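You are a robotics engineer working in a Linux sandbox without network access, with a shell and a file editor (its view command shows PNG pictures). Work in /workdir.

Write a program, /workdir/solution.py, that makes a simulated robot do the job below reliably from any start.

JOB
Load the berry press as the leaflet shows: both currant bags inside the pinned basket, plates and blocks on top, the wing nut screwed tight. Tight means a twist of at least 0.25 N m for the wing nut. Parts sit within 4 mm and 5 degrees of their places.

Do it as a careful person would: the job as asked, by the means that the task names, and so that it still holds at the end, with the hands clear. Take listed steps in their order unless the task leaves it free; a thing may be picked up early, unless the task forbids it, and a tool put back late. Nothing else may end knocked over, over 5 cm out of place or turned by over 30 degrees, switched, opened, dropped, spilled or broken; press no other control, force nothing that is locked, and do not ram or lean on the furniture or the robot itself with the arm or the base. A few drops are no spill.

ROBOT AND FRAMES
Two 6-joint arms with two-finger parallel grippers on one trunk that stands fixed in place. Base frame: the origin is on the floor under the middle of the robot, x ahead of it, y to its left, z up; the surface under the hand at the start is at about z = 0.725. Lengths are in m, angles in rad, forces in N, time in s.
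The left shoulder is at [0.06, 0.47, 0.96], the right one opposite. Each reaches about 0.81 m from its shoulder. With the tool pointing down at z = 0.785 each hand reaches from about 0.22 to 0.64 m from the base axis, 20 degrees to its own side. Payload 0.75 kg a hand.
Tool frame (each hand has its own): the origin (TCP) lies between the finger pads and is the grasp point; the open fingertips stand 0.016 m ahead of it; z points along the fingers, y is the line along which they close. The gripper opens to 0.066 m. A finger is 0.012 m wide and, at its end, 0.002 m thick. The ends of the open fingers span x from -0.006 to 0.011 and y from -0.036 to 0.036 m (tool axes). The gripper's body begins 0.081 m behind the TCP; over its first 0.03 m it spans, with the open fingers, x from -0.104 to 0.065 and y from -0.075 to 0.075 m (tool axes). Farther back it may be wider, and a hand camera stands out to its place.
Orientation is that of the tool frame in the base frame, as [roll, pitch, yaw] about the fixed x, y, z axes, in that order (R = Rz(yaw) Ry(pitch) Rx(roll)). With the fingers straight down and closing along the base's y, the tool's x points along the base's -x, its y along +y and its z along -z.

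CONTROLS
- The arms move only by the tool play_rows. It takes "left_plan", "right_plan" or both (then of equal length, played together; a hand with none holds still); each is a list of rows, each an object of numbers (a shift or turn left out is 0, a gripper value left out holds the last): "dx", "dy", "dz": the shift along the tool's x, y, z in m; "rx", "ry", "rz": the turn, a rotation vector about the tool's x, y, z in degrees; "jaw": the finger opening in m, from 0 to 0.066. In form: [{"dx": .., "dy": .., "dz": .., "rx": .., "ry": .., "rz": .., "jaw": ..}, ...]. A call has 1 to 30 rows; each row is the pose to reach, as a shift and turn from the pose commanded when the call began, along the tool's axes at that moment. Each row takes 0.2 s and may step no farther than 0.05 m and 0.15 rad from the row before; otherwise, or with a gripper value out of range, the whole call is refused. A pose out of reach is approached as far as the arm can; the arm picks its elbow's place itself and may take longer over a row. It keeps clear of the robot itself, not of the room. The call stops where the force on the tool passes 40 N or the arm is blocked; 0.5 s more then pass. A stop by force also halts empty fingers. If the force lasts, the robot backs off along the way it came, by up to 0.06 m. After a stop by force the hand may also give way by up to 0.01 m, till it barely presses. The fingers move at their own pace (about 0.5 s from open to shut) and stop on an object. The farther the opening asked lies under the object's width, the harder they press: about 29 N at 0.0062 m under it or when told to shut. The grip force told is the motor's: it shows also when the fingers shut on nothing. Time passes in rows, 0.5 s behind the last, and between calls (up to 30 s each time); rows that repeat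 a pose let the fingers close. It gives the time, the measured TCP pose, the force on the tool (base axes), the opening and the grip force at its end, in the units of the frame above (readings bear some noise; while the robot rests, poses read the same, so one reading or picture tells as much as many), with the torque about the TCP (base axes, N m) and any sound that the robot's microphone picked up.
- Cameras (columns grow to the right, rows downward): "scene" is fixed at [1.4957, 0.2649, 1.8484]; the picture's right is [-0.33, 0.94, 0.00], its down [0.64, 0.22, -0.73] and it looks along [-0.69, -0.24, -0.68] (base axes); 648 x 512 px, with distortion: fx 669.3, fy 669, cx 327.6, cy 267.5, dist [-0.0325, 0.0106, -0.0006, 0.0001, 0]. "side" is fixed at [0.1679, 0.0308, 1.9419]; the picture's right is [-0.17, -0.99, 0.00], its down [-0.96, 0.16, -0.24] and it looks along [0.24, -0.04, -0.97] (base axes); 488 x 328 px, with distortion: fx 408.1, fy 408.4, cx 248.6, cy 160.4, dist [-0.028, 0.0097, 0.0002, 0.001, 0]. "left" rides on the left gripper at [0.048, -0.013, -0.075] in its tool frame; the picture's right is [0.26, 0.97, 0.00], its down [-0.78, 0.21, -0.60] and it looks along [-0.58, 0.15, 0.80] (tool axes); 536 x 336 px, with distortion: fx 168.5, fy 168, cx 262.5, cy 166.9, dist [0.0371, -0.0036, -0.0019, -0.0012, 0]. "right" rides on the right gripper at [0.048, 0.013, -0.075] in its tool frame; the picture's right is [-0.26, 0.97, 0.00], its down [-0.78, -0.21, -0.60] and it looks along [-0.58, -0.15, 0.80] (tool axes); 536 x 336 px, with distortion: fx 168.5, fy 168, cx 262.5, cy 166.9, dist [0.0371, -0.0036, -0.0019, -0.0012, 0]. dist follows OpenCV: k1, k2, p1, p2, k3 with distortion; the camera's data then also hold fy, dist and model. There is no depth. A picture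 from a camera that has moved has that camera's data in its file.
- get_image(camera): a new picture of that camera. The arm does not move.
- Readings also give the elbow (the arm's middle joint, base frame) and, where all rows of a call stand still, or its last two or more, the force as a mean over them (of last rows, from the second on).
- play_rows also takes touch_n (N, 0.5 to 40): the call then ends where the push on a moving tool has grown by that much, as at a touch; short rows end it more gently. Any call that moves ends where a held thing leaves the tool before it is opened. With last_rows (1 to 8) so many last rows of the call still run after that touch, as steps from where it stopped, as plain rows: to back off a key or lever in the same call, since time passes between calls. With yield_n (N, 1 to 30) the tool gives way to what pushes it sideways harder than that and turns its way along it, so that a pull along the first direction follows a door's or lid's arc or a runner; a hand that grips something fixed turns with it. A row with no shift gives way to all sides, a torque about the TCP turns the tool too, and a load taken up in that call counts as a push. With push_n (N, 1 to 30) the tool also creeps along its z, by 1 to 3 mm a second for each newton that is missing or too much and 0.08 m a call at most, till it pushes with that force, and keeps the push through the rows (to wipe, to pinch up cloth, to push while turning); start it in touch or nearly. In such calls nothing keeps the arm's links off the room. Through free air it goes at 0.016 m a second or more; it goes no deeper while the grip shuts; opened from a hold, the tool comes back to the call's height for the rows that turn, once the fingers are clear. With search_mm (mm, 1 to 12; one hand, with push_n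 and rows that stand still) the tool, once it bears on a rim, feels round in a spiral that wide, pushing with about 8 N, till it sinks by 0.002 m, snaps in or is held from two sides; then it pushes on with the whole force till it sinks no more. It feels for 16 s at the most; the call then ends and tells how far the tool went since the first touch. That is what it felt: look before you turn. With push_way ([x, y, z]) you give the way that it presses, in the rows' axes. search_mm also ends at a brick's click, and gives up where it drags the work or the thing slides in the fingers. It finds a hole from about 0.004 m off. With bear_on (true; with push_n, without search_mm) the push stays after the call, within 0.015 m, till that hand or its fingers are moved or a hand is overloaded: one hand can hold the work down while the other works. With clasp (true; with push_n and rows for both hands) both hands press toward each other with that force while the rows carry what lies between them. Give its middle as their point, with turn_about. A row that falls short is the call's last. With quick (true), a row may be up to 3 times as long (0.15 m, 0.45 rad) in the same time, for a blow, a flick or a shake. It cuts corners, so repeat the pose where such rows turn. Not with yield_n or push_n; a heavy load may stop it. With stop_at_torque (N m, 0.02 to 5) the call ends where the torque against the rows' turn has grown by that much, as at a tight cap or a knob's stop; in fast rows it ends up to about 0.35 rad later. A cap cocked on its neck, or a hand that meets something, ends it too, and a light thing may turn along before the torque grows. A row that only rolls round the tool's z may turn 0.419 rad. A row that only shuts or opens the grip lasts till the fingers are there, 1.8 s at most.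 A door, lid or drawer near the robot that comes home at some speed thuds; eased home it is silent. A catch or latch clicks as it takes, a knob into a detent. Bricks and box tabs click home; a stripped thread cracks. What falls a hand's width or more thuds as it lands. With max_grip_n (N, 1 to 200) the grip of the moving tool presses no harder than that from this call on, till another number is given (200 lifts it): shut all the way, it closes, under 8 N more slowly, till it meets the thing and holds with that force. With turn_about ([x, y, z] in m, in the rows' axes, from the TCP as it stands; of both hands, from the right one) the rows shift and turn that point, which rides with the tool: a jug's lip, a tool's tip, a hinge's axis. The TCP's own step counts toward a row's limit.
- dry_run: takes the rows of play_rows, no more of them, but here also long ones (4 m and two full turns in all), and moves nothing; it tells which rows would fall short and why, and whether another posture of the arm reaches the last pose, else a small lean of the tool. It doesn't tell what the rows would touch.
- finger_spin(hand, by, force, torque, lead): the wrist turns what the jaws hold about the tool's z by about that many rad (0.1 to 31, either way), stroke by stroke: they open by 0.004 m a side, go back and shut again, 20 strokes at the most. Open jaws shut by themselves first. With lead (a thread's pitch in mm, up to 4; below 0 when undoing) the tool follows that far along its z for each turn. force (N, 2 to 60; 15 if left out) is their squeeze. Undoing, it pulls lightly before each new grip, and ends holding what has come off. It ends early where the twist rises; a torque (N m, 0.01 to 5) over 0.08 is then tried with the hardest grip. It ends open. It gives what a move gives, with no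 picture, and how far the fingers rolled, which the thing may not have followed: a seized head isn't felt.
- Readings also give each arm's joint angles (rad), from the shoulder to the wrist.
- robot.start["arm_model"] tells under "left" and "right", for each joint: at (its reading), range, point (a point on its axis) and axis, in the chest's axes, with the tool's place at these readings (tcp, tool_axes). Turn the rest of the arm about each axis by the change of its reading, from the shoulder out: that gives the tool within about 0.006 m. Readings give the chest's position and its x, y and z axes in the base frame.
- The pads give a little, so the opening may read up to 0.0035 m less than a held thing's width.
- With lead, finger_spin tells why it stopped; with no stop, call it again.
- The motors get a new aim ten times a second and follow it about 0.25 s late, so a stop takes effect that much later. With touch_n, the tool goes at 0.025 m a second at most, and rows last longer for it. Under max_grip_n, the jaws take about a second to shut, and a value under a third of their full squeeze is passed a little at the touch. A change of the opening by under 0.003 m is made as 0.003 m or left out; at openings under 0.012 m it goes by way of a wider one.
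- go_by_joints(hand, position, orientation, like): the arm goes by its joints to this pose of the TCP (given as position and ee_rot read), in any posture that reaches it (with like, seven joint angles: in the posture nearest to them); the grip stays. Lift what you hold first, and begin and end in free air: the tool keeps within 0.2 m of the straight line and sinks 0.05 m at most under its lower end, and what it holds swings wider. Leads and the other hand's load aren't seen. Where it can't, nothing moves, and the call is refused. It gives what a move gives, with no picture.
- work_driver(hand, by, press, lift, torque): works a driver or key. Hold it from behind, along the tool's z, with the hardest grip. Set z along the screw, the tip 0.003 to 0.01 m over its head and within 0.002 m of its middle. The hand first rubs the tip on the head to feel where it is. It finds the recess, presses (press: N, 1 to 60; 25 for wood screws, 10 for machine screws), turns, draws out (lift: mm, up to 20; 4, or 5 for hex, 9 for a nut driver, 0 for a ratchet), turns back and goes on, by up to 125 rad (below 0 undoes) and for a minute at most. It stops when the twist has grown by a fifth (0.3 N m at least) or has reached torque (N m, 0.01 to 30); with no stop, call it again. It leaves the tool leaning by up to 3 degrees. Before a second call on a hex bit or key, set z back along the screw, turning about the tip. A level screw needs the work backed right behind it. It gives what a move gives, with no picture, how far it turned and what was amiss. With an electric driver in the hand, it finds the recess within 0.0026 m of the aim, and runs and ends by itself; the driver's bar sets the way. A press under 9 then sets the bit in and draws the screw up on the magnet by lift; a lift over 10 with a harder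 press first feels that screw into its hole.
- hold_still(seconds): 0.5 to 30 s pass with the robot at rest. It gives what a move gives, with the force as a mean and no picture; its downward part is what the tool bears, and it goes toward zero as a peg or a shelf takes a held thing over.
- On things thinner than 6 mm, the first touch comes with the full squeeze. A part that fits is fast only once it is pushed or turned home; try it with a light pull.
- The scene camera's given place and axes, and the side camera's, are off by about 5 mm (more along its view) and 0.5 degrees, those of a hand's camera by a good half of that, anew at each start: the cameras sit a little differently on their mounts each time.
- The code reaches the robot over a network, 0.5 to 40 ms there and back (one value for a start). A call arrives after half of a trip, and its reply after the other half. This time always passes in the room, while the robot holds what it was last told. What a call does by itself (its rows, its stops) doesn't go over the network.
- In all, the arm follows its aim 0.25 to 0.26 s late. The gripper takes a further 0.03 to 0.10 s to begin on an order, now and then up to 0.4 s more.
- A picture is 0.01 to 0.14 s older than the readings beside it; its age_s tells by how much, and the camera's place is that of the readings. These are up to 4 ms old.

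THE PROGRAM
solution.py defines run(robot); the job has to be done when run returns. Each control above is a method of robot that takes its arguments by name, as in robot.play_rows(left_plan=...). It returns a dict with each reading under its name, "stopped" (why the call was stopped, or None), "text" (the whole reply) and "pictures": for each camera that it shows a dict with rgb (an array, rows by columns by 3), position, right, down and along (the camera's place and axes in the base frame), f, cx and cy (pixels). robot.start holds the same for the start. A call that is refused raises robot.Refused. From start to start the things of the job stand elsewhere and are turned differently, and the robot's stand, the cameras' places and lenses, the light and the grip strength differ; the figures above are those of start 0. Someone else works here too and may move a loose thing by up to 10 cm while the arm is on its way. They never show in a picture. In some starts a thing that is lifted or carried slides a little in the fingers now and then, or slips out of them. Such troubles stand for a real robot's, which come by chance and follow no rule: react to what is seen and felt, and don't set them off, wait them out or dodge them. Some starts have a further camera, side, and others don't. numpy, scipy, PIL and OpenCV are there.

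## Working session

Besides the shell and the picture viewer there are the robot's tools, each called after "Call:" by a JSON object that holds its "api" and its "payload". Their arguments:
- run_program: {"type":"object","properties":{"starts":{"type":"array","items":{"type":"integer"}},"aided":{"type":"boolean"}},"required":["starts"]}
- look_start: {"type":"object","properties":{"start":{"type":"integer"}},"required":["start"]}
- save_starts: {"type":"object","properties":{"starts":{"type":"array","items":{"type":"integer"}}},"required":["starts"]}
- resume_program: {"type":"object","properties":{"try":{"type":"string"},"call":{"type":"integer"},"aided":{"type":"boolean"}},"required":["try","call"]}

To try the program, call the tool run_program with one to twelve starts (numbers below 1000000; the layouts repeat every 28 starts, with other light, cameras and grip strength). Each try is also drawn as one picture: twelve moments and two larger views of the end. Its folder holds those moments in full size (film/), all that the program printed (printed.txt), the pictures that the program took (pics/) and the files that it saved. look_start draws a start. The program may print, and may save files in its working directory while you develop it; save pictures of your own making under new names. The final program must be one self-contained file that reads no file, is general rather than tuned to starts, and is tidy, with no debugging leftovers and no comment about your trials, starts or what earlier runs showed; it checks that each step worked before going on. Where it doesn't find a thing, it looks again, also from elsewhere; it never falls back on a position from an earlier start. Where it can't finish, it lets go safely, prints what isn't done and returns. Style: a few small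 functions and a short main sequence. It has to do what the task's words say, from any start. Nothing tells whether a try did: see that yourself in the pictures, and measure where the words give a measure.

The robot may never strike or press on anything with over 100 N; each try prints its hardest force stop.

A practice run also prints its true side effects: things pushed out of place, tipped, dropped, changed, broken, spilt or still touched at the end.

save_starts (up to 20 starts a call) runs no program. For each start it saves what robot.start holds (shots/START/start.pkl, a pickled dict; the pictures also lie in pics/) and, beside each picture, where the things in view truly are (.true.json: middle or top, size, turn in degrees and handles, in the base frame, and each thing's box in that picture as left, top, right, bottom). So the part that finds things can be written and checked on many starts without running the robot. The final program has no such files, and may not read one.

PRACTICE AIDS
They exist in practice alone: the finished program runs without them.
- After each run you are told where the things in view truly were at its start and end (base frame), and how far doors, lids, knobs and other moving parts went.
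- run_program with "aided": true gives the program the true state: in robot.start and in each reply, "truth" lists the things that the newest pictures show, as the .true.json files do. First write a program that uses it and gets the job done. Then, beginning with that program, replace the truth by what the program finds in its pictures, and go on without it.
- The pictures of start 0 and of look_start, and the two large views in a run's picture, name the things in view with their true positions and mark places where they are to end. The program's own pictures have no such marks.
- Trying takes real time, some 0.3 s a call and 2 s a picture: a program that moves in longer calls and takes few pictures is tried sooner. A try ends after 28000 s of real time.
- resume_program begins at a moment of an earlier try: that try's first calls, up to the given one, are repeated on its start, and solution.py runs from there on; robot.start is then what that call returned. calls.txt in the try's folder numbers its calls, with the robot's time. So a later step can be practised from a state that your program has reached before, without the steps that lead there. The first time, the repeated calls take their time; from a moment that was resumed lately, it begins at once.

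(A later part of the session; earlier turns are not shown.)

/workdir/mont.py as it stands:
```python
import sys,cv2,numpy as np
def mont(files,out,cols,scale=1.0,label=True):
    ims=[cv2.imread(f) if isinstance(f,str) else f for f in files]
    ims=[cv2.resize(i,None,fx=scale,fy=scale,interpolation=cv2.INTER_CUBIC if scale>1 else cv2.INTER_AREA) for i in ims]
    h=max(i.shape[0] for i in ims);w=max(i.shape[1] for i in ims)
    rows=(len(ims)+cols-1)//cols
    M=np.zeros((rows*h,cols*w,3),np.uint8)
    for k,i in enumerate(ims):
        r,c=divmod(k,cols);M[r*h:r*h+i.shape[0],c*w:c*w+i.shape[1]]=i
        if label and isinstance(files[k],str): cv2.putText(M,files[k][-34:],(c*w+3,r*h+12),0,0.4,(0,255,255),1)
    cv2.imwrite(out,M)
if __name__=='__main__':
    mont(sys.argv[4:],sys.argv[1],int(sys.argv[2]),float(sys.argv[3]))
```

```bash
cd /workdir; cat > tr.py <<'E'
import json,glob,pickle,numpy as np
def truth(s):
    T={}
    for f in glob.glob(f'shots/{s}/pics/*.true.json'):
        for t in json.load(open(f))['things']:
            T[(t['name'],tuple(t['centre']))]=t
    return sorted(T.values(),key=lambda t:t['name'])
def start(s): return pickle.load(open(f'shots/{s}/start.pkl','rb'))
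E
python3 -c "
from tr import *
for s in range(28):
    d=start(s)
    print(s,{c:(np.round(p['position'],2).tolist(),p['rgb'].shape[:2],p['f']) for c,p in d['pictures'].items() if c in('scene','side')})
    print('   ',' '.join(f\"{t['name'].replace('pressing ','').replace('currant ','').replace('locking ','')[:5]}({t['centre'][0]:.2f},{t['centre'][1]:.2f},{t['yaw']:.0f})\" for t in truth(s) if t['name'] not in ()))
print({(t['name'],tuple(t['size']),tuple(t['foot_top_z']),t['tilt']) for s in range(28) for t in truth(s)})
"
```

```text
0 {'scene': ([1.5, 0.26, 1.85], (512, 648), 669.3), 'side': ([0.17, 0.03, 1.94], (328, 488), 408.1)}
    berry(0.55,-0.10,-90) black(0.61,0.11,-90) bag(0.65,-0.37,-13) bag(0.38,-0.15,90) green(0.48,0.11,81) pin(0.38,0.20,11) pin(0.60,0.25,90) pin h(0.49,0.28,0) block(0.44,-0.26,-126) block(0.40,-0.34,-89) plate(0.75,-0.48,-63) plate(0.55,-0.34,-97) wing (0.47,0.42,-24)
1 {'scene': ([1.04, -0.25, 1.61], (512, 648), 579.4), 'side': ([0.0, -0.21, 1.89], (328, 488), 415.5)}
    berry(0.43,-0.08,-102) black(0.40,0.12,165) bag(0.28,-0.48,150) bag(0.35,-0.26,159) green(0.50,0.31,-22) leafl(0.73,-0.11,-90) pin(0.22,0.24,141) pin(0.59,0.10,-169) pin h(0.34,0.28,0) block(0.39,-0.50,-21) block(0.24,-0.11,122) plate(0.46,-0.34,92) plate(0.57,-0.45,-134) wing (0.28,0.39,126)
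2 {'scene': ([1.25, 0.1, 1.59], (512, 648), 549.4), 'side': ([0.24, -0.1, 1.9], (328, 488), 416.6)}
    berry(0.56,-0.11,-98) black(0.59,0.09,-159) bag(0.53,-0.34,-107) bag(0.75,-0.33,0) green(0.43,0.12,87) pin(0.47,0.38,-77) pin(0.62,0.19,110) pin h(0.44,0.28,0) block(0.34,0.07,2) block(0.63,-0.45,-172) plate(0.47,-0.50,86) plate(0.41,-0.35,179) wing (0.33,0.30,-159)
3 {'scene': ([0.73, -1.0, 1.64], (512, 648), 680.9), 'side': ([0.01, -0.01, 2.16], (328, 488), 434.1)}
    berry(0.45,-0.05,-90) black(0.52,0.19,-98) bag(0.68,-0.28,102) bag(0.34,-0.22,-46) green(0.29,0.37,85) pin(0.30,0.21,156) pin(0.34,0.11,-173) pin h(0.39,0.34,0) block(0.55,-0.21,67) block(0.33,-0.32,57) plate(0.56,-0.34,-72) plate(0.43,-0.35,-84) wing (0.64,0.31,9)
4 {'scene': ([0.14, 0.4, 1.71], (512, 648), 457.2), 'side': ([0.66, 0.1, 1.86], (328, 488), 400.6)}
    berry(0.54,-0.11,-100) black(0.60,0.21,-11) bag(0.68,-0.38,-3) bag(0.35,-0.32,-92) green(0.38,0.12,-51) pin(0.58,0.37,-66) pin(0.32,0.27,46) pin h(0.44,0.28,0) block(0.34,-0.20,115) block(0.47,-0.34,155) plate(0.57,-0.34,105) plate(0.39,-0.51,-131) wing (0.43,0.39,15)
5 {'scene': ([0.25, -0.87, 1.43], (512, 648), 643.0), 'side': ([0.13, 0.11, 1.86], (328, 488), 415.7)}
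    berry(0.45,-0.10,-90) black(0.48,0.11,76) bag(0.57,-0.32,-89) bag(0.44,-0.28,139) green(0.32,0.13,-45) leafl(0.71,-0.02,-83) pin(0.35,0.37,50) pin(0.62,0.38,-71) pin h(0.39,0.28,0) block(0.28,-0.06,11) block(0.32,-0.45,55) plate(0.27,-0.24,-87) plate(0.49,-0.44,-3) wing (0.49,0.28,-79)
6 {'scene': ([-0.15, -1.02, 2.28], (512, 648), 680.9), 'side': ([0.1, -0.02, 1.89], (328, 488), 382.4)}
    berry(0.47,-0.11,93) black(0.57,0.15,-89) bag(0.63,-0.29,-7) bag(0.52,-0.29,93) green(0.39,0.10,165) pin(0.34,0.35,-14) pin(0.33,0.21,-86) pin h(0.44,0.28,0) block(0.34,-0.30,66) block(0.32,-0.43,-1) plate(0.65,-0.43,-150) plate(0.44,-0.47,98) wing (0.60,0.38,59)
7 {'scene': ([1.13, -0.28, 1.41], (512, 648), 572.0), 'side': ([0.07, 0.11, 1.79], (328, 488), 386.3)}
    berry(0.46,-0.03,-6) black(0.25,-0.00,103) bag(0.55,-0.30,-76) bag(0.42,-0.28,67) green(0.30,0.18,-29) leafl(0.74,-0.07,-91) pin(0.44,0.32,11) pin(0.58,0.32,-149) pin h(0.34,0.34,0) block(0.33,-0.22,-40) block(0.33,-0.34,161) plate(0.51,-0.42,36) plate(0.22,-0.21,86) wing (0.47,0.19,-52)
8 {'scene': ([0.27, 0.56, 1.73], (512, 648), 532.0), 'side': ([0.24, -0.06, 1.9], (328, 488), 362.0)}
    berry(0.52,-0.04,-92) black(0.58,0.17,-90) bag(0.62,-0.21,-144) bag(0.38,-0.40,-143) green(0.42,0.20,-87) pin(0.31,0.37,161) pin(0.64,0.33,1) pin h(0.44,0.34,0) block(0.40,-0.22,15) block(0.34,-0.14,-174) plate(0.53,-0.44,169) plate(0.49,-0.31,-70) wing (0.66,0.44,46)
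9 {'scene': ([0.62, 0.68, 1.57], (512, 648), 472.9), 'side': ([0.18, -0.14, 1.87], (328, 488), 307.4)}
    berry(0.53,-0.05,-93) black(0.60,0.20,-72) bag(0.62,-0.27,-73) bag(0.48,-0.26,-56) green(0.43,0.19,-73) pin(0.44,0.44,-49) pin(0.33,0.06,-99) pin h(0.44,0.34,0) block(0.34,-0.00,-86) block(0.33,-0.38,-36) plate(0.53,-0.45,-94) plate(0.34,-0.25,45) wing (0.63,0.39,-1)
10 {'scene': ([1.43, 0.46, 1.63], (512, 648), 671.5), 'side': ([0.3, 0.17, 1.85], (328, 488), 317.6)}
    berry(0.54,0.03,-171) black(0.34,0.20,-94) bag(0.61,-0.18,78) bag(0.51,-0.23,-81) green(0.49,0.22,-7) pin(0.57,0.40,159) pin(0.51,0.35,10) pin h(0.44,0.34,0) block(0.35,-0.15,136) block(0.38,-0.26,-1) plate(0.63,-0.37,-119) plate(0.49,-0.42,69) wing (0.67,0.26,7)
11 {'scene': ([1.31, -0.67, 1.68], (512, 648), 680.9), 'side': ([0.21, 0.33, 1.84], (328, 488), 323.5)}
    berry(0.54,-0.01,-174) black(0.63,0.25,-87) bag(0.60,-0.23,27) bag(0.36,-0.34,1) green(0.38,0.17,3) pin(0.34,0.43,9) pin(0.53,0.26,-118) block(0.35,0.04,57) block(0.48,-0.35,171) plate(0.62,-0.41,-131) plate(0.38,-0.23,-97) wing (0.35,0.28,99)
12 {'scene': ([0.24, -0.87, 1.45], (512, 648), 623.7), 'side': ([0.26, -0.28, 1.86], (328, 488), 361.5)}
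    berry(0.49,-0.04,-89) black(0.55,0.22,-92) bag(0.58,-0.27,-80) bag(0.48,-0.23,-31) green(0.44,0.18,-95) pin(0.31,0.32,-84) pin(0.32,0.15,-11) pin h(0.44,0.34,0) block(0.39,-0.41,-46) block(0.36,-0.21,-170) plate(0.63,-0.45,-94) plate(0.48,-0.37,89) wing (0.69,0.30,-148)
13 {'scene': ([1.09, -0.51, 1.47], (512, 648), 550.5), 'side': ([0.17, -0.27, 1.9], (328, 488), 294.2)}
    berry(0.45,-0.03,-91) black(0.53,0.17,-90) bag(0.54,-0.21,-79) bag(0.40,-0.28,-66) green(0.35,0.17,31) leafl(0.72,-0.02,-83) pin(0.26,0.37,-176) pin(0.57,0.31,5) pin h(0.39,0.34,0) block(0.30,-0.21,-114) block(0.28,-0.37,-102) plate(0.59,-0.40,58) plate(0.41,-0.52,112) wing (0.65,0.31,157)
14 {'scene': ([-0.46, -1.02, 1.97], (512, 648), 680.9), 'side': ([0.28, 0.17, 1.89], (328, 488), 381.4)}
    berry(0.56,0.02,-90) black(0.59,0.23,159) bag(0.57,-0.21,-72) bag(0.72,-0.40,48) green(0.38,0.24,47) pin(0.61,0.42,64) pin(0.59,0.37,85) pin h(0.49,0.39,0) block(0.37,-0.04,-76) block(0.47,-0.20,147) plate(0.41,-0.37,-74) plate(0.58,-0.40,-60) wing (0.37,0.43,64)
15 {'scene': ([1.37, 0.02, 1.52], (512, 648), 513.0), 'side': ([0.32, 0.16, 1.86], (328, 488), 273.7)}
    berry(0.58,-0.09,10) black(0.68,0.16,-5) bag(0.59,-0.32,-121) bag(0.50,-0.29,-96) green(0.48,0.15,60) pin(0.59,0.39,-111) pin(0.43,0.28,49) pin h(0.54,0.28,0) block(0.41,-0.31,-14) block(0.64,-0.50,145) plate(0.45,-0.49,-57) plate(0.73,-0.45,-80) wing (0.68,0.29,-90)
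16 {'scene': ([0.16, 0.72, 1.62], (512, 648), 511.4), 'side': ([0.25, 0.18, 1.87], (328, 488), 361.4)}
    berry(0.56,0.03,-92) black(0.62,0.28,-103) bag(0.60,-0.18,71) bag(0.43,-0.15,76) green(0.42,0.31,150) pin(0.41,0.18,3) pin(0.69,0.33,7) block(0.40,0.06,161) block(0.33,-0.24,-114) plate(0.61,-0.31,7) plate(0.46,-0.33,-111) wing (0.54,0.51,-106)
17 {'scene': ([1.06, 0.61, 1.88], (512, 648), 680.9), 'side': ([0.04, -0.24, 1.87], (328, 488), 274.2)}
    berry(0.40,-0.10,-90) black(0.43,0.12,-135) bag(0.27,-0.33,39) bag(0.45,-0.30,-167) green(0.51,0.38,-89) leafl(0.69,-0.10,-92) pin(0.25,0.26,-38) pin(0.40,0.37,168) pin h(0.34,0.28,0) block(0.23,-0.11,-35) block(0.23,-0.49,43) plate(0.56,-0.44,-141) plate(0.37,-0.47,-150) wing (0.65,0.21,96)
18 {'scene': ([0.27, -1.02, 1.84], (512, 648), 680.9), 'side': ([0.1, 0.14, 1.86], (328, 488), 371.8)}
    berry(0.49,-0.09,-101) black(0.56,0.36,102) bag(0.52,-0.30,7) bag(0.30,-0.07,-95) green(0.42,0.14,8) pin(0.58,0.14,37) pin(0.33,0.29,-19) pin h(0.39,0.28,1) block(0.30,-0.24,18) block(0.37,-0.40,-124) plate(0.74,-0.40,143) plate(0.59,-0.42,117) wing (0.27,0.17,-45)
19 {'scene': ([1.05, 0.44, 1.63], (512, 648), 501.9), 'side': ([0.19, -0.16, 1.9], (328, 488), 330.1)}
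    berry(0.56,0.01,-84) black(0.55,0.26,-90) bag(0.48,-0.20,-151) bag(0.31,-0.05,161) green(0.38,0.30,-1) pin(0.68,0.35,-90) pin(0.43,0.20,-64) pin h(0.44,0.39,0) block(0.35,0.05,-160) block(0.34,-0.18,-33) plate(0.64,-0.39,40) plate(0.37,-0.35,121) wing (0.70,0.48,-82)
20 {'scene': ([0.15, -0.84, 1.47], (512, 648), 673.0), 'side': ([0.19, 0.44, 1.91], (328, 488), 309.5)}
    berry(0.50,-0.01,-96) black(0.41,0.20,149) bag(0.57,-0.24,-133) bag(0.44,-0.18,26) green(0.46,0.51,150) pin(0.27,0.21,-159) pin(0.60,0.17,-70) block(0.32,-0.19,-145) block(0.40,-0.27,-101) plate(0.58,-0.42,58) plate(0.43,-0.38,80) wing (0.64,0.39,-63)
21 {'scene': ([-0.32, 0.37, 1.41], (512, 648), 572.9), 'side': ([0.07, -0.09, 1.82], (328, 488), 434.1)}
    berry(0.40,-0.04,-88) black(0.25,0.19,82) bag(0.55,-0.39,-88) bag(0.35,-0.34,-159) green(0.44,0.20,-9) leafl(0.68,-0.08,-80) pin(0.36,0.12,-90) pin(0.32,0.32,-155) pin h(0.28,0.36,-23) block(0.25,-0.20,145) block(0.44,-0.37,-180) plate(0.38,-0.22,-52) plate(0.29,-0.47,75) wing (0.49,0.33,-118)
22 {'scene': ([1.08, -0.5, 1.51], (512, 648), 488.1), 'side': ([0.07, 0.06, 1.87], (328, 488), 331.8)}
    berry(0.43,-0.09,-87) black(0.54,0.14,-88) bag(0.53,-0.31,-94) bag(0.44,-0.29,53) green(0.43,0.13,89) pin(0.26,0.09,-6) pin(0.30,0.19,-4) pin h(0.39,0.28,0) block(0.32,-0.30,-16) block(0.63,-0.30,64) plate(0.66,-0.46,-167) plate(0.45,-0.49,74) wing (0.61,0.32,166)
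23 {'scene': ([1.0, -0.18, 1.64], (512, 648), 481.4), 'side': ([0.22, 0.32, 1.81], (328, 488), 252.6)}
    berry(0.47,-0.01,-87) black(0.59,0.24,-76) bag(0.69,-0.28,41) bag(0.44,-0.21,81) green(0.34,0.22,145) pin(0.29,0.37,129) pin(0.71,0.36,-75) pin h(0.39,0.39,0) block(0.28,-0.09,157) block(0.33,-0.35,-109) plate(0.51,-0.38,13) plate(0.56,-0.23,175) wing (0.51,0.40,-95)
24 {'scene': ([0.96, 0.24, 1.71], (512, 648), 515.0), 'side': ([0.15, -0.12, 1.88], (328, 488), 315.1)}
    berry(0.48,0.03,-91) black(0.66,0.37,100) bag(0.56,-0.23,92) bag(0.41,-0.19,158) green(0.48,0.20,-176) pin(0.35,0.46,-79) pin(0.34,0.25,-79) pin h(0.39,0.39,0) block(0.42,-0.45,103) block(0.33,-0.36,127) plate(0.59,-0.39,-59) plate(0.28,-0.13,164) wing (0.51,0.38,-92)
25 {'scene': ([1.17, 0.34, 1.42], (512, 648), 538.2), 'side': ([0.01, 0.05, 1.82], (328, 488), 359.1)}
    berry(0.42,0.01,-90) black(0.54,0.24,79) bag(0.68,-0.32,-168) bag(0.45,-0.27,-92) green(0.34,0.22,-20) pin(0.29,0.34,66) pin(0.39,0.32,-94) pin h(0.39,0.39,0) block(0.39,-0.16,116) block(0.29,-0.15,-178) plate(0.58,-0.26,95) plate(0.35,-0.37,169) wing (0.55,0.41,-134)
26 {'scene': ([0.93, -0.64, 1.53], (512, 648), 458.2), 'side': ([0.26, 0.13, 1.94], (328, 488), 312.3)}
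    berry(0.49,-0.06,-98) black(0.48,0.16,158) bag(0.66,-0.14,-95) bag(0.36,-0.34,-104) green(0.31,0.19,-90) pin(0.33,0.32,84) pin(0.32,0.36,-169) pin h(0.44,0.34,0) block(0.53,-0.41,-63) block(0.31,-0.16,103) plate(0.51,-0.28,64) plate(0.67,-0.41,156) wing (0.64,0.42,175)
27 {'scene': ([0.99, -0.28, 1.67], (512, 648), 506.1), 'side': ([0.08, -0.08, 1.91], (328, 488), 394.3)}
    berry(0.41,-0.14,-1) black(0.48,0.08,115) bag(0.49,-0.57,-155) bag(0.27,-0.49,132) green(0.34,0.08,91) leafl(0.70,-0.04,-97) pin(0.50,0.23,32) pin(0.31,0.21,-113) pin h(0.34,0.28,0) block(0.24,-0.05,-73) block(0.23,-0.19,36) plate(0.63,-0.38,93) plate(0.41,-0.41,-17) wing (0.49,0.35,-129)
{('berry press', (0.2, 0.219, 0.175), (0.725, 0.9), 0), ('leaflet', (0.42, 0.193, 0.265), (0.725, 0.99), 0), ('wing nut', (0.092, 0.054, 0.039), (0.725, 0.764), 0), ('locking pin', (0.016, 0.016, 0.062), (0.721, 0.787), 25), ('locking pin', (0.016, 0.016, 0.062), (0.725, 0.741), 90), ('pin holder', (0.09, 0.05, 0.034), (0.725, 0.759), 0), ('locking pin', (0.016, 0.016, 0.062), (0.723, 0.743), 90), ('green-banded basket half', (0.171, 0.074, 0.1), (0.725, 0.825), 0), ('black-banded basket half', (0.171, 0.074, 0.1), (0.725, 0.825), 0), ('pressing plate', (0.11, 0.048, 0.034), (0.725, 0.759), 0), ('currant bag', (0.107, 0.045, 0.072), (0.725, 0.797), 0), ('pressing block', (0.022, 0.08, 0.024), (0.725, 0.749), 0)}
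```

```bash
cd /workdir; python3 -c "
from tr import *
import cv2
for s in range(28):
    for t in truth(s):
        if t['name']=='locking pin' and t['foot_top_z']!=[0.725,0.741]: print(s,t)
im=cv2.imread('shots/5/pics/000_scene.png')
src=np.float32([[452,19],[608,135],[479,296],[370,157]])
M=cv2.getPerspectiveTransform(src,np.float32([[0,0],[1400,0],[1400,1000],[0,1000]]))
cv2.imwrite('v/a.png',cv2.warpPerspective(im,M,(1400,1000),flags=cv2.INTER_CUBIC))
"; python3 mont.py v/b.png 2 1.5 shots/21/pics/000_{scene,side,left,right}.png
```

```text
18 {'name': 'locking pin', 'centre': [0.332, 0.292, 0.733], 'size': [0.016, 0.016, 0.062], 'yaw': -19.0, 'tilt': 90, 'foot_top_z': [0.723, 0.743], 'box': [354, 130, 373, 147]}
21 {'name': 'locking pin', 'centre': [0.317, 0.316, 0.754], 'size': [0.016, 0.016, 0.062], 'yaw': -155.0, 'tilt': 25, 'foot_top_z': [0.721, 0.787], 'box': [390, 96, 432, 109]}
```

View /workdir/v/a.png

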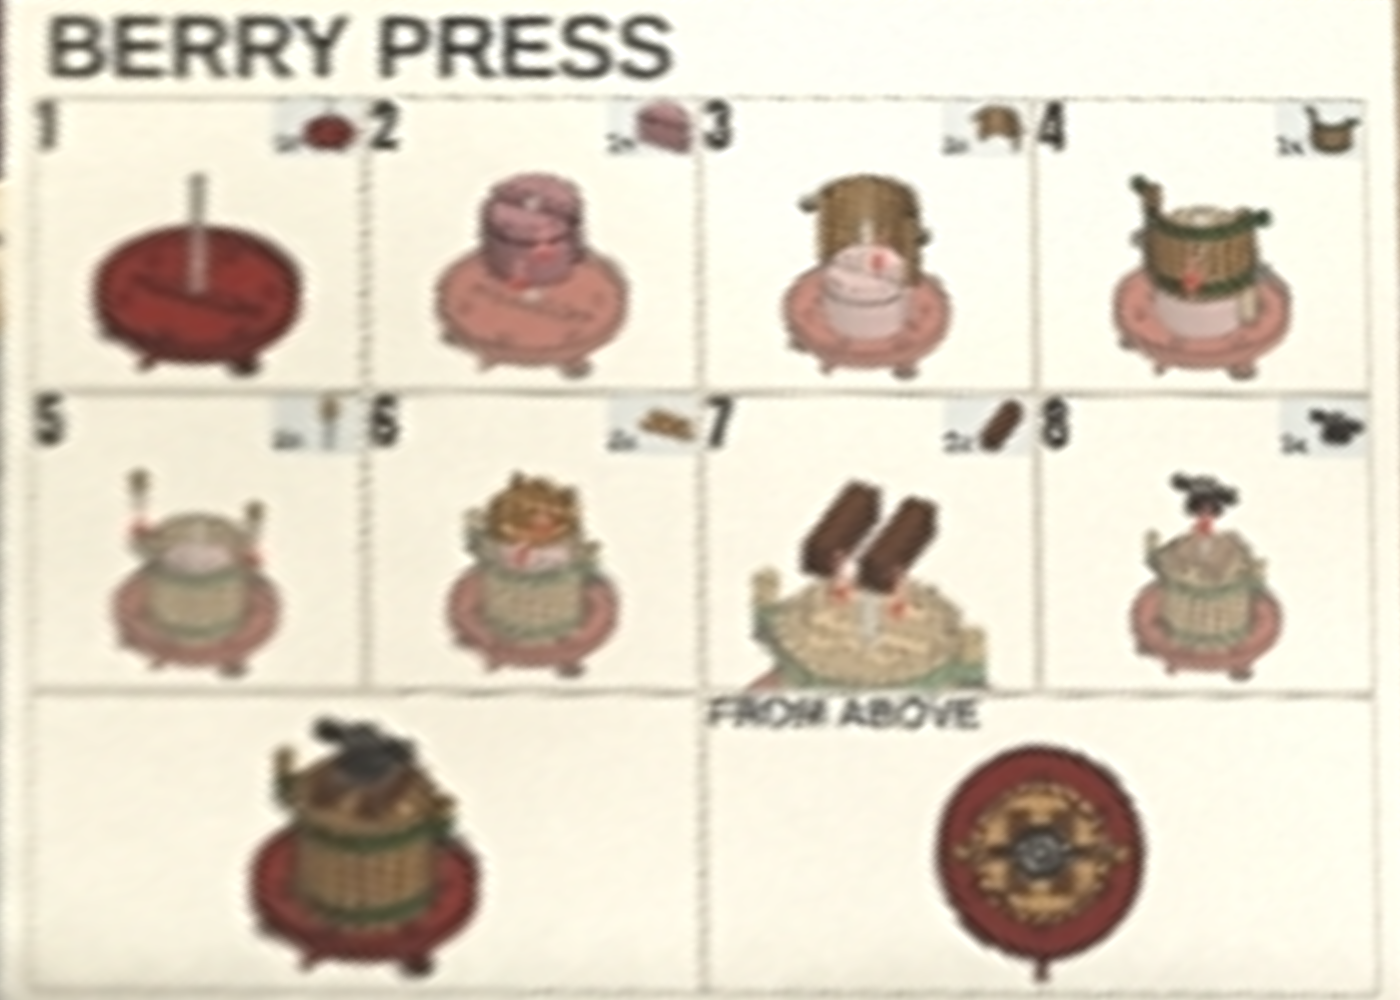

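View /workdir/v/b.png

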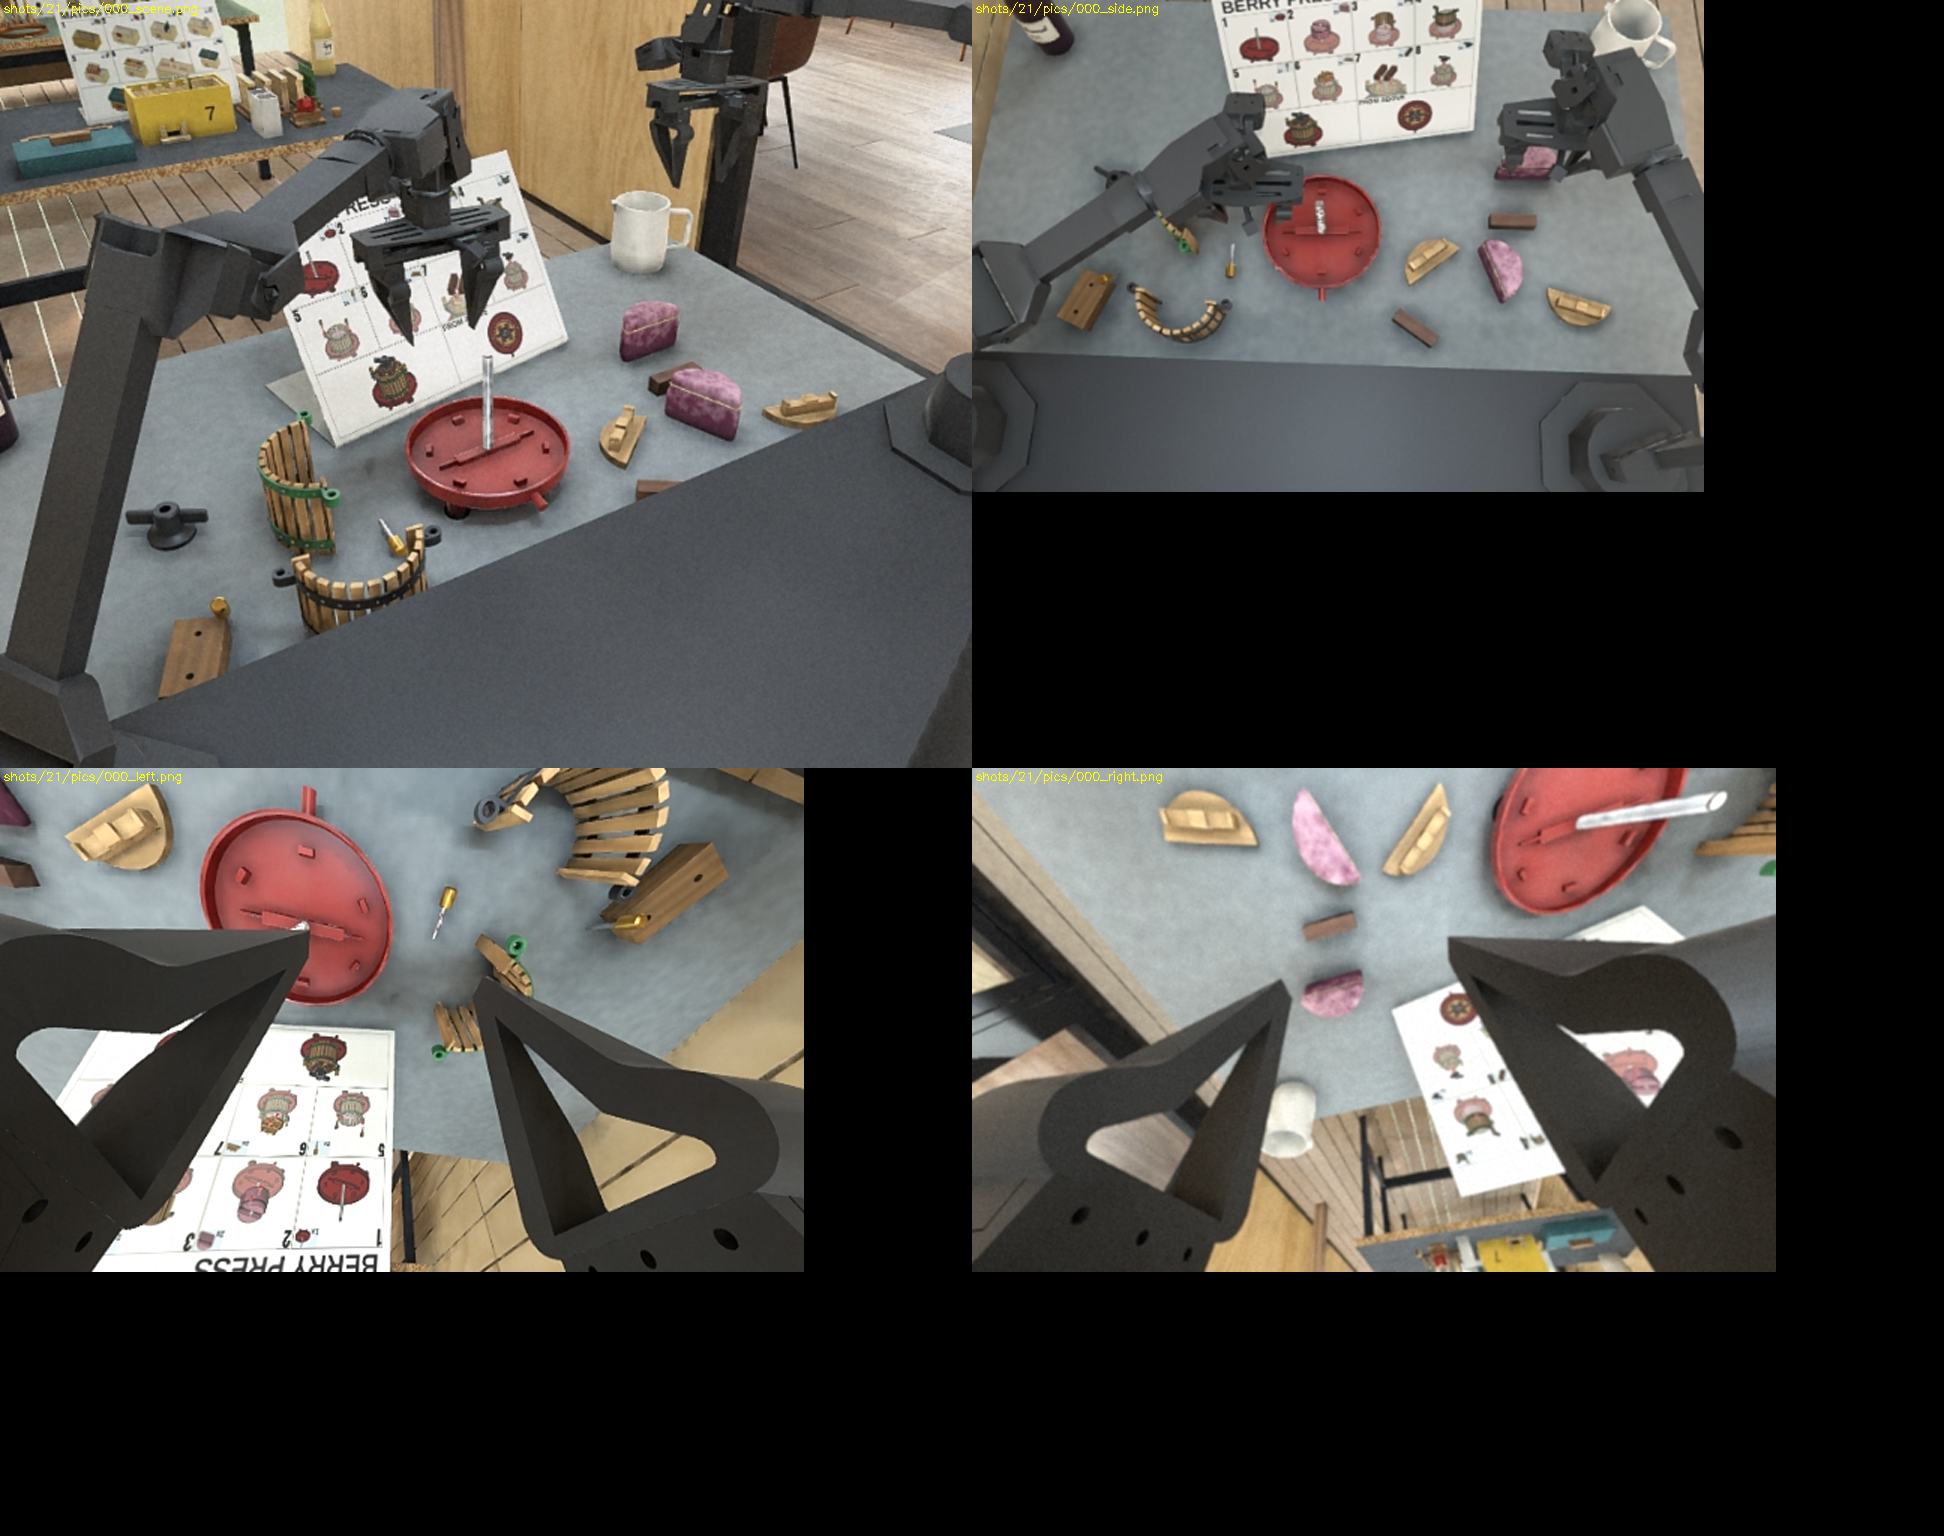

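```bash
cd /workdir; cat > explib.py <<'E'
import numpy as np, pickle, time, os
from scipy.spatial.transform import Rotation as Rot
def rotz(a): return Rot.from_euler('z',a).as_matrix()
DOWN=np.diag([-1.,1,-1])
class Rig:
    def __init__(s,robot):
        s.r=robot; s.last=robot.start; s.log=[]
        s.cmd={h:s.pose(h) for h in('left','right')}
    def pose(s,h):
        return np.array(s.last[h+'_position']),Rot.from_euler('xyz',s.last[h+'_ee_rot']).as_matrix()
    def call(s,name,**k):
        t=time.time(); o=getattr(s.r,name)(**k)
        if 'left_position' in o: s.last=o
        s.log.append((name,k,o,{h:s.cmd[h] for h in s.cmd},time.time()-t)); return o
    def go(s,h,p,R,jaw=None,step=0.03,**k):
        while True:
            p0,R0=s.cmd[h]
            d=R0.T@(np.array(p)-p0); w=Rot.from_matrix(R0.T@R).as_rotvec()
            n=int(np.ceil(max(np.linalg.norm(d)/step,np.linalg.norm(w)/0.13,1)))
            m=min(n,30); rows=[]
            for i in range(1,m+1):
                r=dict(zip(('dx','dy','dz','rx','ry','rz'),map(float,[*(d*i/n),*np.degrees(w*i/n)])))
                if jaw is not None: r['jaw']=jaw
                rows.append(r)
            s.cmd[h]=(p0+R0@d*m/n,R0@Rot.from_rotvec(w*m/n).as_matrix())
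            o=s.call('play_rows',**{h+'_plan':rows},**k)
            if o['stopped']: print('STOP',o['stopped']); s.cmd[h]=s.pose(h); return o
            if m==n: return o
    def pic(s,c): return s.call('get_image',camera=c)
    def save(s): pickle.dump(s.log,open('log.pkl','wb'))
E
cat explib.py > solution.py; cat >> solution.py <<'E'
def run(robot):
    g=Rig(robot); print(os.getcwd(), os.cpu_count(), os.path.exists('/workdir/explib.py'))
    print(robot.start.keys()); print(robot.start.get('truth'))
    o=g.go('left',[0.35,0.3,1.0],DOWN); print(o['text'],o.keys(),o['pictures'].keys())
    for y in (-0.22,-0.1,0.02):
      for x,z in ((0.58,0.97),(0.62,1.07)):
        o=g.go('right',[x-0.03,y-0.02,z],Rot.from_euler('y',-55,degrees=True).as_matrix()@DOWN)
        o=g.pic('right')
    print(o['text'],o.keys(),o['pictures'].keys())
    o=g.go('right',[0.4,-0.25,1.05],DOWN)
    p=np.array([0.434,-0.083,0])
    for a in (-60,0,60,120):
        R=rotz(np.radians(a))@DOWN
        o=g.go('right',p+[0,0,0.935]+rotz(np.radians(a))@[0.03,0,0],R); g.pic('right')
    g.pic('scene'); g.pic('side')
    print(g.call('dry_run',right_plan=[dict(dx=-0.5)])['text'])
    print([(l[0],round(l[4],2)) for l in g.log])
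    g.save()
E
```

```text
(no output)
```

Call:
{"api": "run_program", "payload": {"starts": [1], "aided": true}}

```text
start 1: the program ran to its end; ended at 24 s after 25 calls; force stops 0; side effects: none; picture: runs/004_start1/film.png
truly, at the start (base frame, m): berry press middle [0.434, -0.083, 0.812], turned -102.0 degrees; black-banded basket half middle [0.402, 0.119, 0.775], turned 165.0 degrees; green-banded basket half middle [0.503, 0.314, 0.775], turned -22.0 degrees; currant bag middle [0.277, -0.477, 0.761], turned 150.0 degrees; pressing plate middle [0.456, -0.339, 0.742], turned 92.0 degrees; pressing block middle [0.39, -0.502, 0.737], turned -21.0 degrees; locking pin middle [0.217, 0.237, 0.733], turned 141.0 degrees; currant bag middle [0.35, -0.26, 0.761], turned 159.0 degrees; pressing plate middle [0.57, -0.454, 0.742], turned -134.0 degrees; pressing block middle [0.242, -0.112, 0.737], turned 122.0 degrees; locking pin middle [0.593, 0.104, 0.733], turned -169.0 degrees; wing nut middle [0.283, 0.39, 0.745], turned 126.0 degrees; pin holder middle [0.34, 0.285, 0.742], turned 0.0 degrees; leaflet middle [0.731, -0.114, 0.858], turned -90.0 degrees
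truly, at the end (base frame, m): berry press middle [0.436, -0.085, 0.812], turned -101.0 degrees; black-banded basket half middle [0.402, 0.119, 0.775], turned 165.0 degrees; green-banded basket half middle [0.503, 0.314, 0.775], turned -22.0 degrees; currant bag middle [0.277, -0.477, 0.761], turned 150.0 degrees; pressing plate middle [0.456, -0.339, 0.742], turned 92.0 degrees; pressing block middle [0.39, -0.502, 0.737], turned -21.0 degrees; locking pin middle [0.217, 0.237, 0.733], turned 141.0 degrees; currant bag middle [0.35, -0.26, 0.761], turned 159.0 degrees; pressing plate middle [0.57, -0.454, 0.742], turned -134.0 degrees; pressing block middle [0.242, -0.112, 0.737], turned 122.0 degrees; locking pin middle [0.593, 0.104, 0.733], turned -169.0 degrees; wing nut middle [0.283, 0.39, 0.745], turned 126.0 degrees; pin holder middle [0.34, 0.285, 0.742], turned 0.0 degrees; leaflet middle [0.731, -0.114, 0.858], turned -90.0 degrees
733], 'size': [0.016, 0.016, 0.062], 'yaw': -169.0, 'tilt': 90, 'foot_top_z': [0.725, 0.741]}, {'name': 'wing nut', 'centre': [0.283, 0.39, 0.745], 'size': [0.092, 0.054, 0.039], 'yaw': 126.0, 'tilt': 0, 'foot_top_z': [0.725, 0.764]}, {'name': 'pin holder', 'centre': [0.34, 0.285, 0.742], 'size': [0.09, 0.05, 0.034], 'yaw': 0.0, 'tilt': 0, 'foot_top_z': [0.725, 0.759]}, {'name': 'leaflet', 'centre': [0.731, -0.114, 0.858], 'size': [0.42, 0.193, 0.265], 'yaw': -90.0, 'tilt': 0, 'foot_top_z': [0.725, 0.99]}]
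clock: 2.4
left_position: [0.3523, 0.2979, 0.9944]
left_ee_rot: [-3.138, -0.017, 3.14]
left_wrist_force: [7.8, -4.8, 1.3]
left_ft_torque: [0.08, 0.1, 0.0]
left_width: 0.066
left_grasp_force: 0.1
left_joint angles: [0.525, -0.033, 0.0, 1.831, 0.012, 1.358, 0.518]
left_elbow: [0.103, 0.445, 1.2619]
right_position: [0.3754, -0.3145, 1.0351]
right_ee_rot: [-3.134, -0.007, 3.138]
right_wrist_force: [0.8, 0.2, 0.2]
right_ft_torque: [0.01, 0.11, 0.05]
right_width: 0.066
right_grasp_force: 0.0
right_joint angles: [0.461, -0.016, 0.0, 1.674, -0.003, 1.494, 0.464]
right_elbow: [0.109, -0.4459, 1.2609]
left joints allow a turn about the tool's z of: [3.491, -2.443]
chest position: [-0.0002, 0.0001, 0.9601]
chest axes: [[1.0, 0.0, 0.0], [0.0, 1.0, 0.0], [0.0, 0.0, 1.0]] dict_keys(['stopped', 'text', 'clock', 'left_position', 'left_ee_rot', 'left_wrist_force', 'left_ft_torque', 'left_width', 'left_grasp_force', 'left_joint angles', 'left_elbow', 'right_position', 'right_ee_rot', 'right_wrist_force', 'right_ft_torque', 'right_width', 'right_grasp_force', 'right_joint angles', 'right_elbow', "left joints allow a turn about the tool's z of", 'chest position', 'chest axes', 'truth', 'pictures']) dict_keys([])
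taken dict_keys(['stopped', 'text', 'taken', 'truth', 'pictures']) dict_keys(['right'])
right hand would fall short: row 1 (row 1: joint 2 at its end (1 is at the shoulder); short by 0.361 m and 0.0 rad; no clear posture reaches the last pose from here)
[('play_rows', 0.57), ('play_rows', 0.5), ('get_image', 0.56), ('play_rows', 0.36), ('get_image', 0.56), ('play_rows', 0.44), ('get_image', 0.35), ('play_rows', 0.35), ('get_image', 0.35), ('play_rows', 0.46), ('get_image', 0.45), ('play_rows', 0.33), ('get_image', 0.55), ('play_rows', 0.73), ('play_rows', 0.62), ('get_image', 0.72), ('play_rows', 0.79), ('get_image', 0.48), ('play_rows', 0.8), ('get_image', 0.48), ('play_rows', 0.68), ('get_image', 0.69), ('get_image', 0.54), ('get_image', 0.29), ('dry_run', 0.08)]
```

```bash
cd /workdir; ls runs/004_start1 runs/004_start1/pics; head -c 300 runs/004_start1/printed.txt; cat runs/004_start1/calls.txt | cut -c1-150| head -8; python3 mont.py v/a.png 3 1.2 runs/004_start1/pics/0{03,05,07,09,11,13}_right.png
```

```text
runs/004_start1:
calls.txt
film
film.png
log.pkl
pics
printed.txt
solution.py

runs/004_start1/pics:
000_left.json
000_left.png
000_right.json
000_right.png
000_scene.json
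000_scene.png
000_side.json
000_side.png
003_right.json
003_right.png
006_right.json
006_right.png
008_right.json
008_right.png
010_right.json
010_right.png
012_right.json
012_right.png
015_right.json
015_right.png
019_right.json
019_right.png
021_right.json
021_right.png
023_right.json
023_right.png
026_right.json
026_right.png
027_scene.json
027_scene.png
028_side.json
028_side.png
/workdir/runs/004_start1 2 True
dict_keys(['stopped', 'text', 'clock', 'left_position', 'left_ee_rot', 'left_wrist_force', 'left_ft_torque', 'left_width', 'left_grasp_force', 'left_joint angles', 'left_elbow', 'right_position', 'right_ee_rot', 'right_wrist_force', 'right_ft_torque', 'right_width', '1 2.4 s play_rows
2 4.5 s play_rows
3 4.5 s get_image
4 5.8 s play_rows
5 5.8 s get_image
6 7.5 s play_rows
7 7.5 s get_image
8 8.8 s play_rows[ WARN:0@0.019] global loadsave.cpp:275 findDecoder imread_('runs/004_start1/pics/005_right.png'): can't open/read file: check file path/integrity
[ WARN:0@0.019] global loadsave.cpp:275 findDecoder imread_('runs/004_start1/pics/007_right.png'): can't open/read file: check file path/integrity
[ WARN:0@0.019] global loadsave.cpp:275 findDecoder imread_('runs/004_start1/pics/009_right.png'): can't open/read file: check file path/integrity
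[ WARN:0@0.019] global loadsave.cpp:275 findDecoder imread_('runs/004_start1/pics/011_right.png'): can't open/read file: check file path/integrity
[ WARN:0@0.019] global loadsave.cpp:275 findDecoder imread_('runs/004_start1/pics/013_right.png'): can't open/read file: check file path/integrity
Traceback (most recent call last):
  File "/workdir/mont.py", line 13, in <module>
    mont(sys.argv[4:],sys.argv[1],int(sys.argv[2]),float(sys.argv[3]))
    ~~~~^^^^^^^^^^^^^^^^^^^^^^^^^^^^^^^^^^^^^^^^^^^^^^^^^^^^^^^^^^^^^^
  File "/workdir/mont.py", line 4, in mont
    ims=[cv2.resize(i,None,fx=scale,fy=scale,interpolation=cv2.INTER_CUBIC if scale>1 else cv2.INTER_AREA) for i in ims]
         ~~~~~~~~~~^^^^^^^^^^^^^^^^^^^^^^^^^^^^^^^^^^^^^^^^^^^^^^^^^^^^^^^^^^^^^^^^^^^^^^^^^^^^^^^^^^^^^^^
cv2.error: OpenCV(4.12.0) /io/opencv/modules/imgproc/src/resize.cpp:4208: error: (-215:Assertion failed) !ssize.empty() in function 'resize'
```

View /workdir/runs/004_start1/film.png

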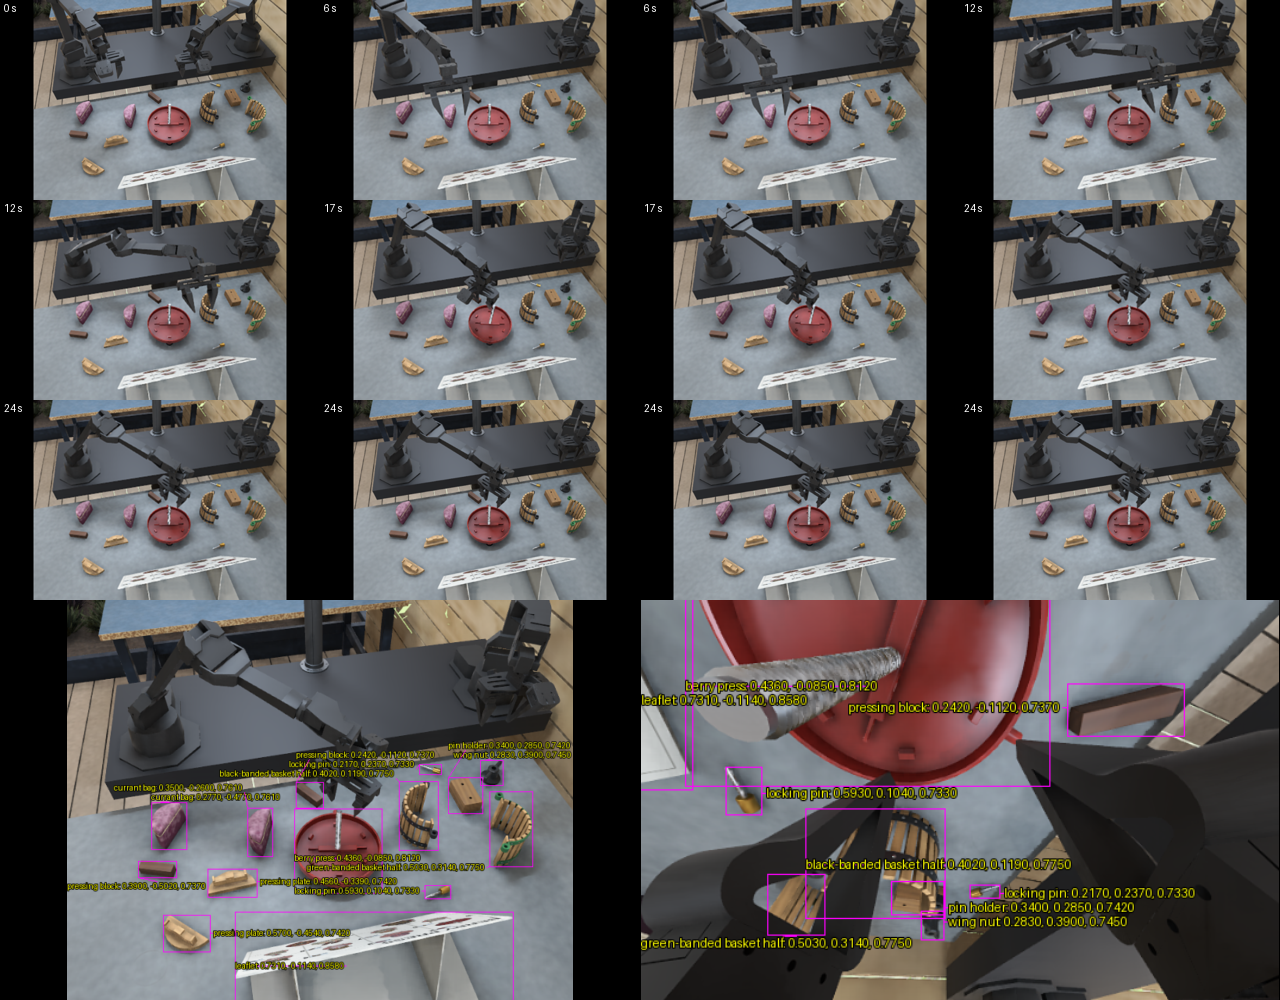

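```bash
cd /workdir; python3 mont.py v/a.png 3 1.2 runs/004_start1/pics/0{03,06,08,10,12,15,19,21,23}_right.png; python3 -c "
import pickle,numpy as np
from scipy.spatial.transform import Rotation as Rot
L=pickle.load(open('runs/004_start1/log.pkl','rb'))
for n,k,o,cmd,t in L:
    if n=='play_rows' and 'right_plan' in k:
        p,R=cmd['right']; Rm=Rot.from_euler('xyz',o['right_ee_rot']).as_matrix()
        print(np.round(p,3),np.round((o['right_position']-p)*1000,1),np.round(np.degrees(Rot.from_matrix(Rm@R.T).as_rotvec()),1),o['right_wrist_force'],o['right_joint angles'])
print(L[2][2]['taken'],L[2][2]['truth'][:2])
"
```

```text
[ 0.55 -0.24  0.97] [ 0.5 -1.7  6.5] [ 0.6 -0.2 -0.8] [-0.6, -0.1, 3.4] [0.613, 0.264, 0.0, 1.806, -1.204, 0.534, 1.55]
[ 0.59 -0.24  1.07] [-1.   0.8 -3.7] [-0.3  0.3  0.1] [-7.1, -3.6, -3.3] [0.564, 0.269, 0.0, 1.475, -0.768, 0.679, 0.99]
[ 0.55 -0.12  0.97] [-0.8 -2.2  2.5] [-0.1  0.1 -0. ] [-7.9, -9.1, -0.5] [0.819, 0.503, 0.0, 1.433, -1.054, 0.759, 1.457]
[ 0.59 -0.12  1.07] [-2.2  1.8 -0.2] [-0.2 -0.2  0.2] [-11.1, -9.8, -3.1] [0.768, 0.543, 0.0, 1.035, -0.787, 0.935, 1.038]
[0.55 0.   0.97] [-0.1 -1.7 -0.5] [-0.4  0.1  0.1] [-10.1, -16.3, -2.1] [0.962, 0.901, 0.0, 0.721, -0.885, 1.056, 1.227]
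[ 0.59 -0.    1.07] [-23.1   1.5 -53.5] [ 0.1 -0.6  0.1] [-3.4, -4.9, 0.8] [0.942, 1.068, 0.0, 0.243, -0.78, 1.237, 0.972]
[ 0.4  -0.25  1.05] [-19.7   0.9 -64.6] [-0.6 -0.   0.3] [7.9, 6.8, 0.6] [0.609, 0.129, 0.0, 1.66, -0.009, 1.36, 0.604]
[ 0.449 -0.109  0.935] [-19.4  -2.4 -36.5] [ 0.9 -1.7  0.4] [-12.8, -15.0, 13.8] [0.773, 0.599, 0.0, 1.227, -0.009, 1.283, 1.815]
[ 0.464 -0.083  0.935] [  3.  -23.3 -31.5] [ 0.7 -3.6 -3.8] [-1.6, -23.2, 15.6] [0.742, 0.703, 0.0, 1.026, -0.037, 1.36, 0.815]
[ 0.449 -0.057  0.935] [ 23.  -42.7 -35.1] [-0.1 -3.  -3.8] [3.7, -26.6, 14.1] [0.747, 0.756, 0.0, 0.942, -0.038, 1.408, -0.229]
[ 0.419 -0.057  0.935] [-21.9  -3.5 -74.9] [-1.9  1.  -0.5] [10.8, 13.6, -1.7] [0.885, 0.752, 0.0, 1.086, -0.01, 1.342, -1.197]
 [{'name': 'berry press', 'centre': [0.434, -0.083, 0.812], 'size': [0.2, 0.219, 0.175], 'yaw': -102.0, 'tilt': 0, 'foot_top_z': [0.725, 0.9]}, {'name': 'black-banded basket half', 'centre': [0.402, 0.119, 0.775], 'size': [0.171, 0.074, 0.1], 'yaw': 165.0, 'tilt': 0, 'foot_top_z': [0.725, 0.825]}]
```

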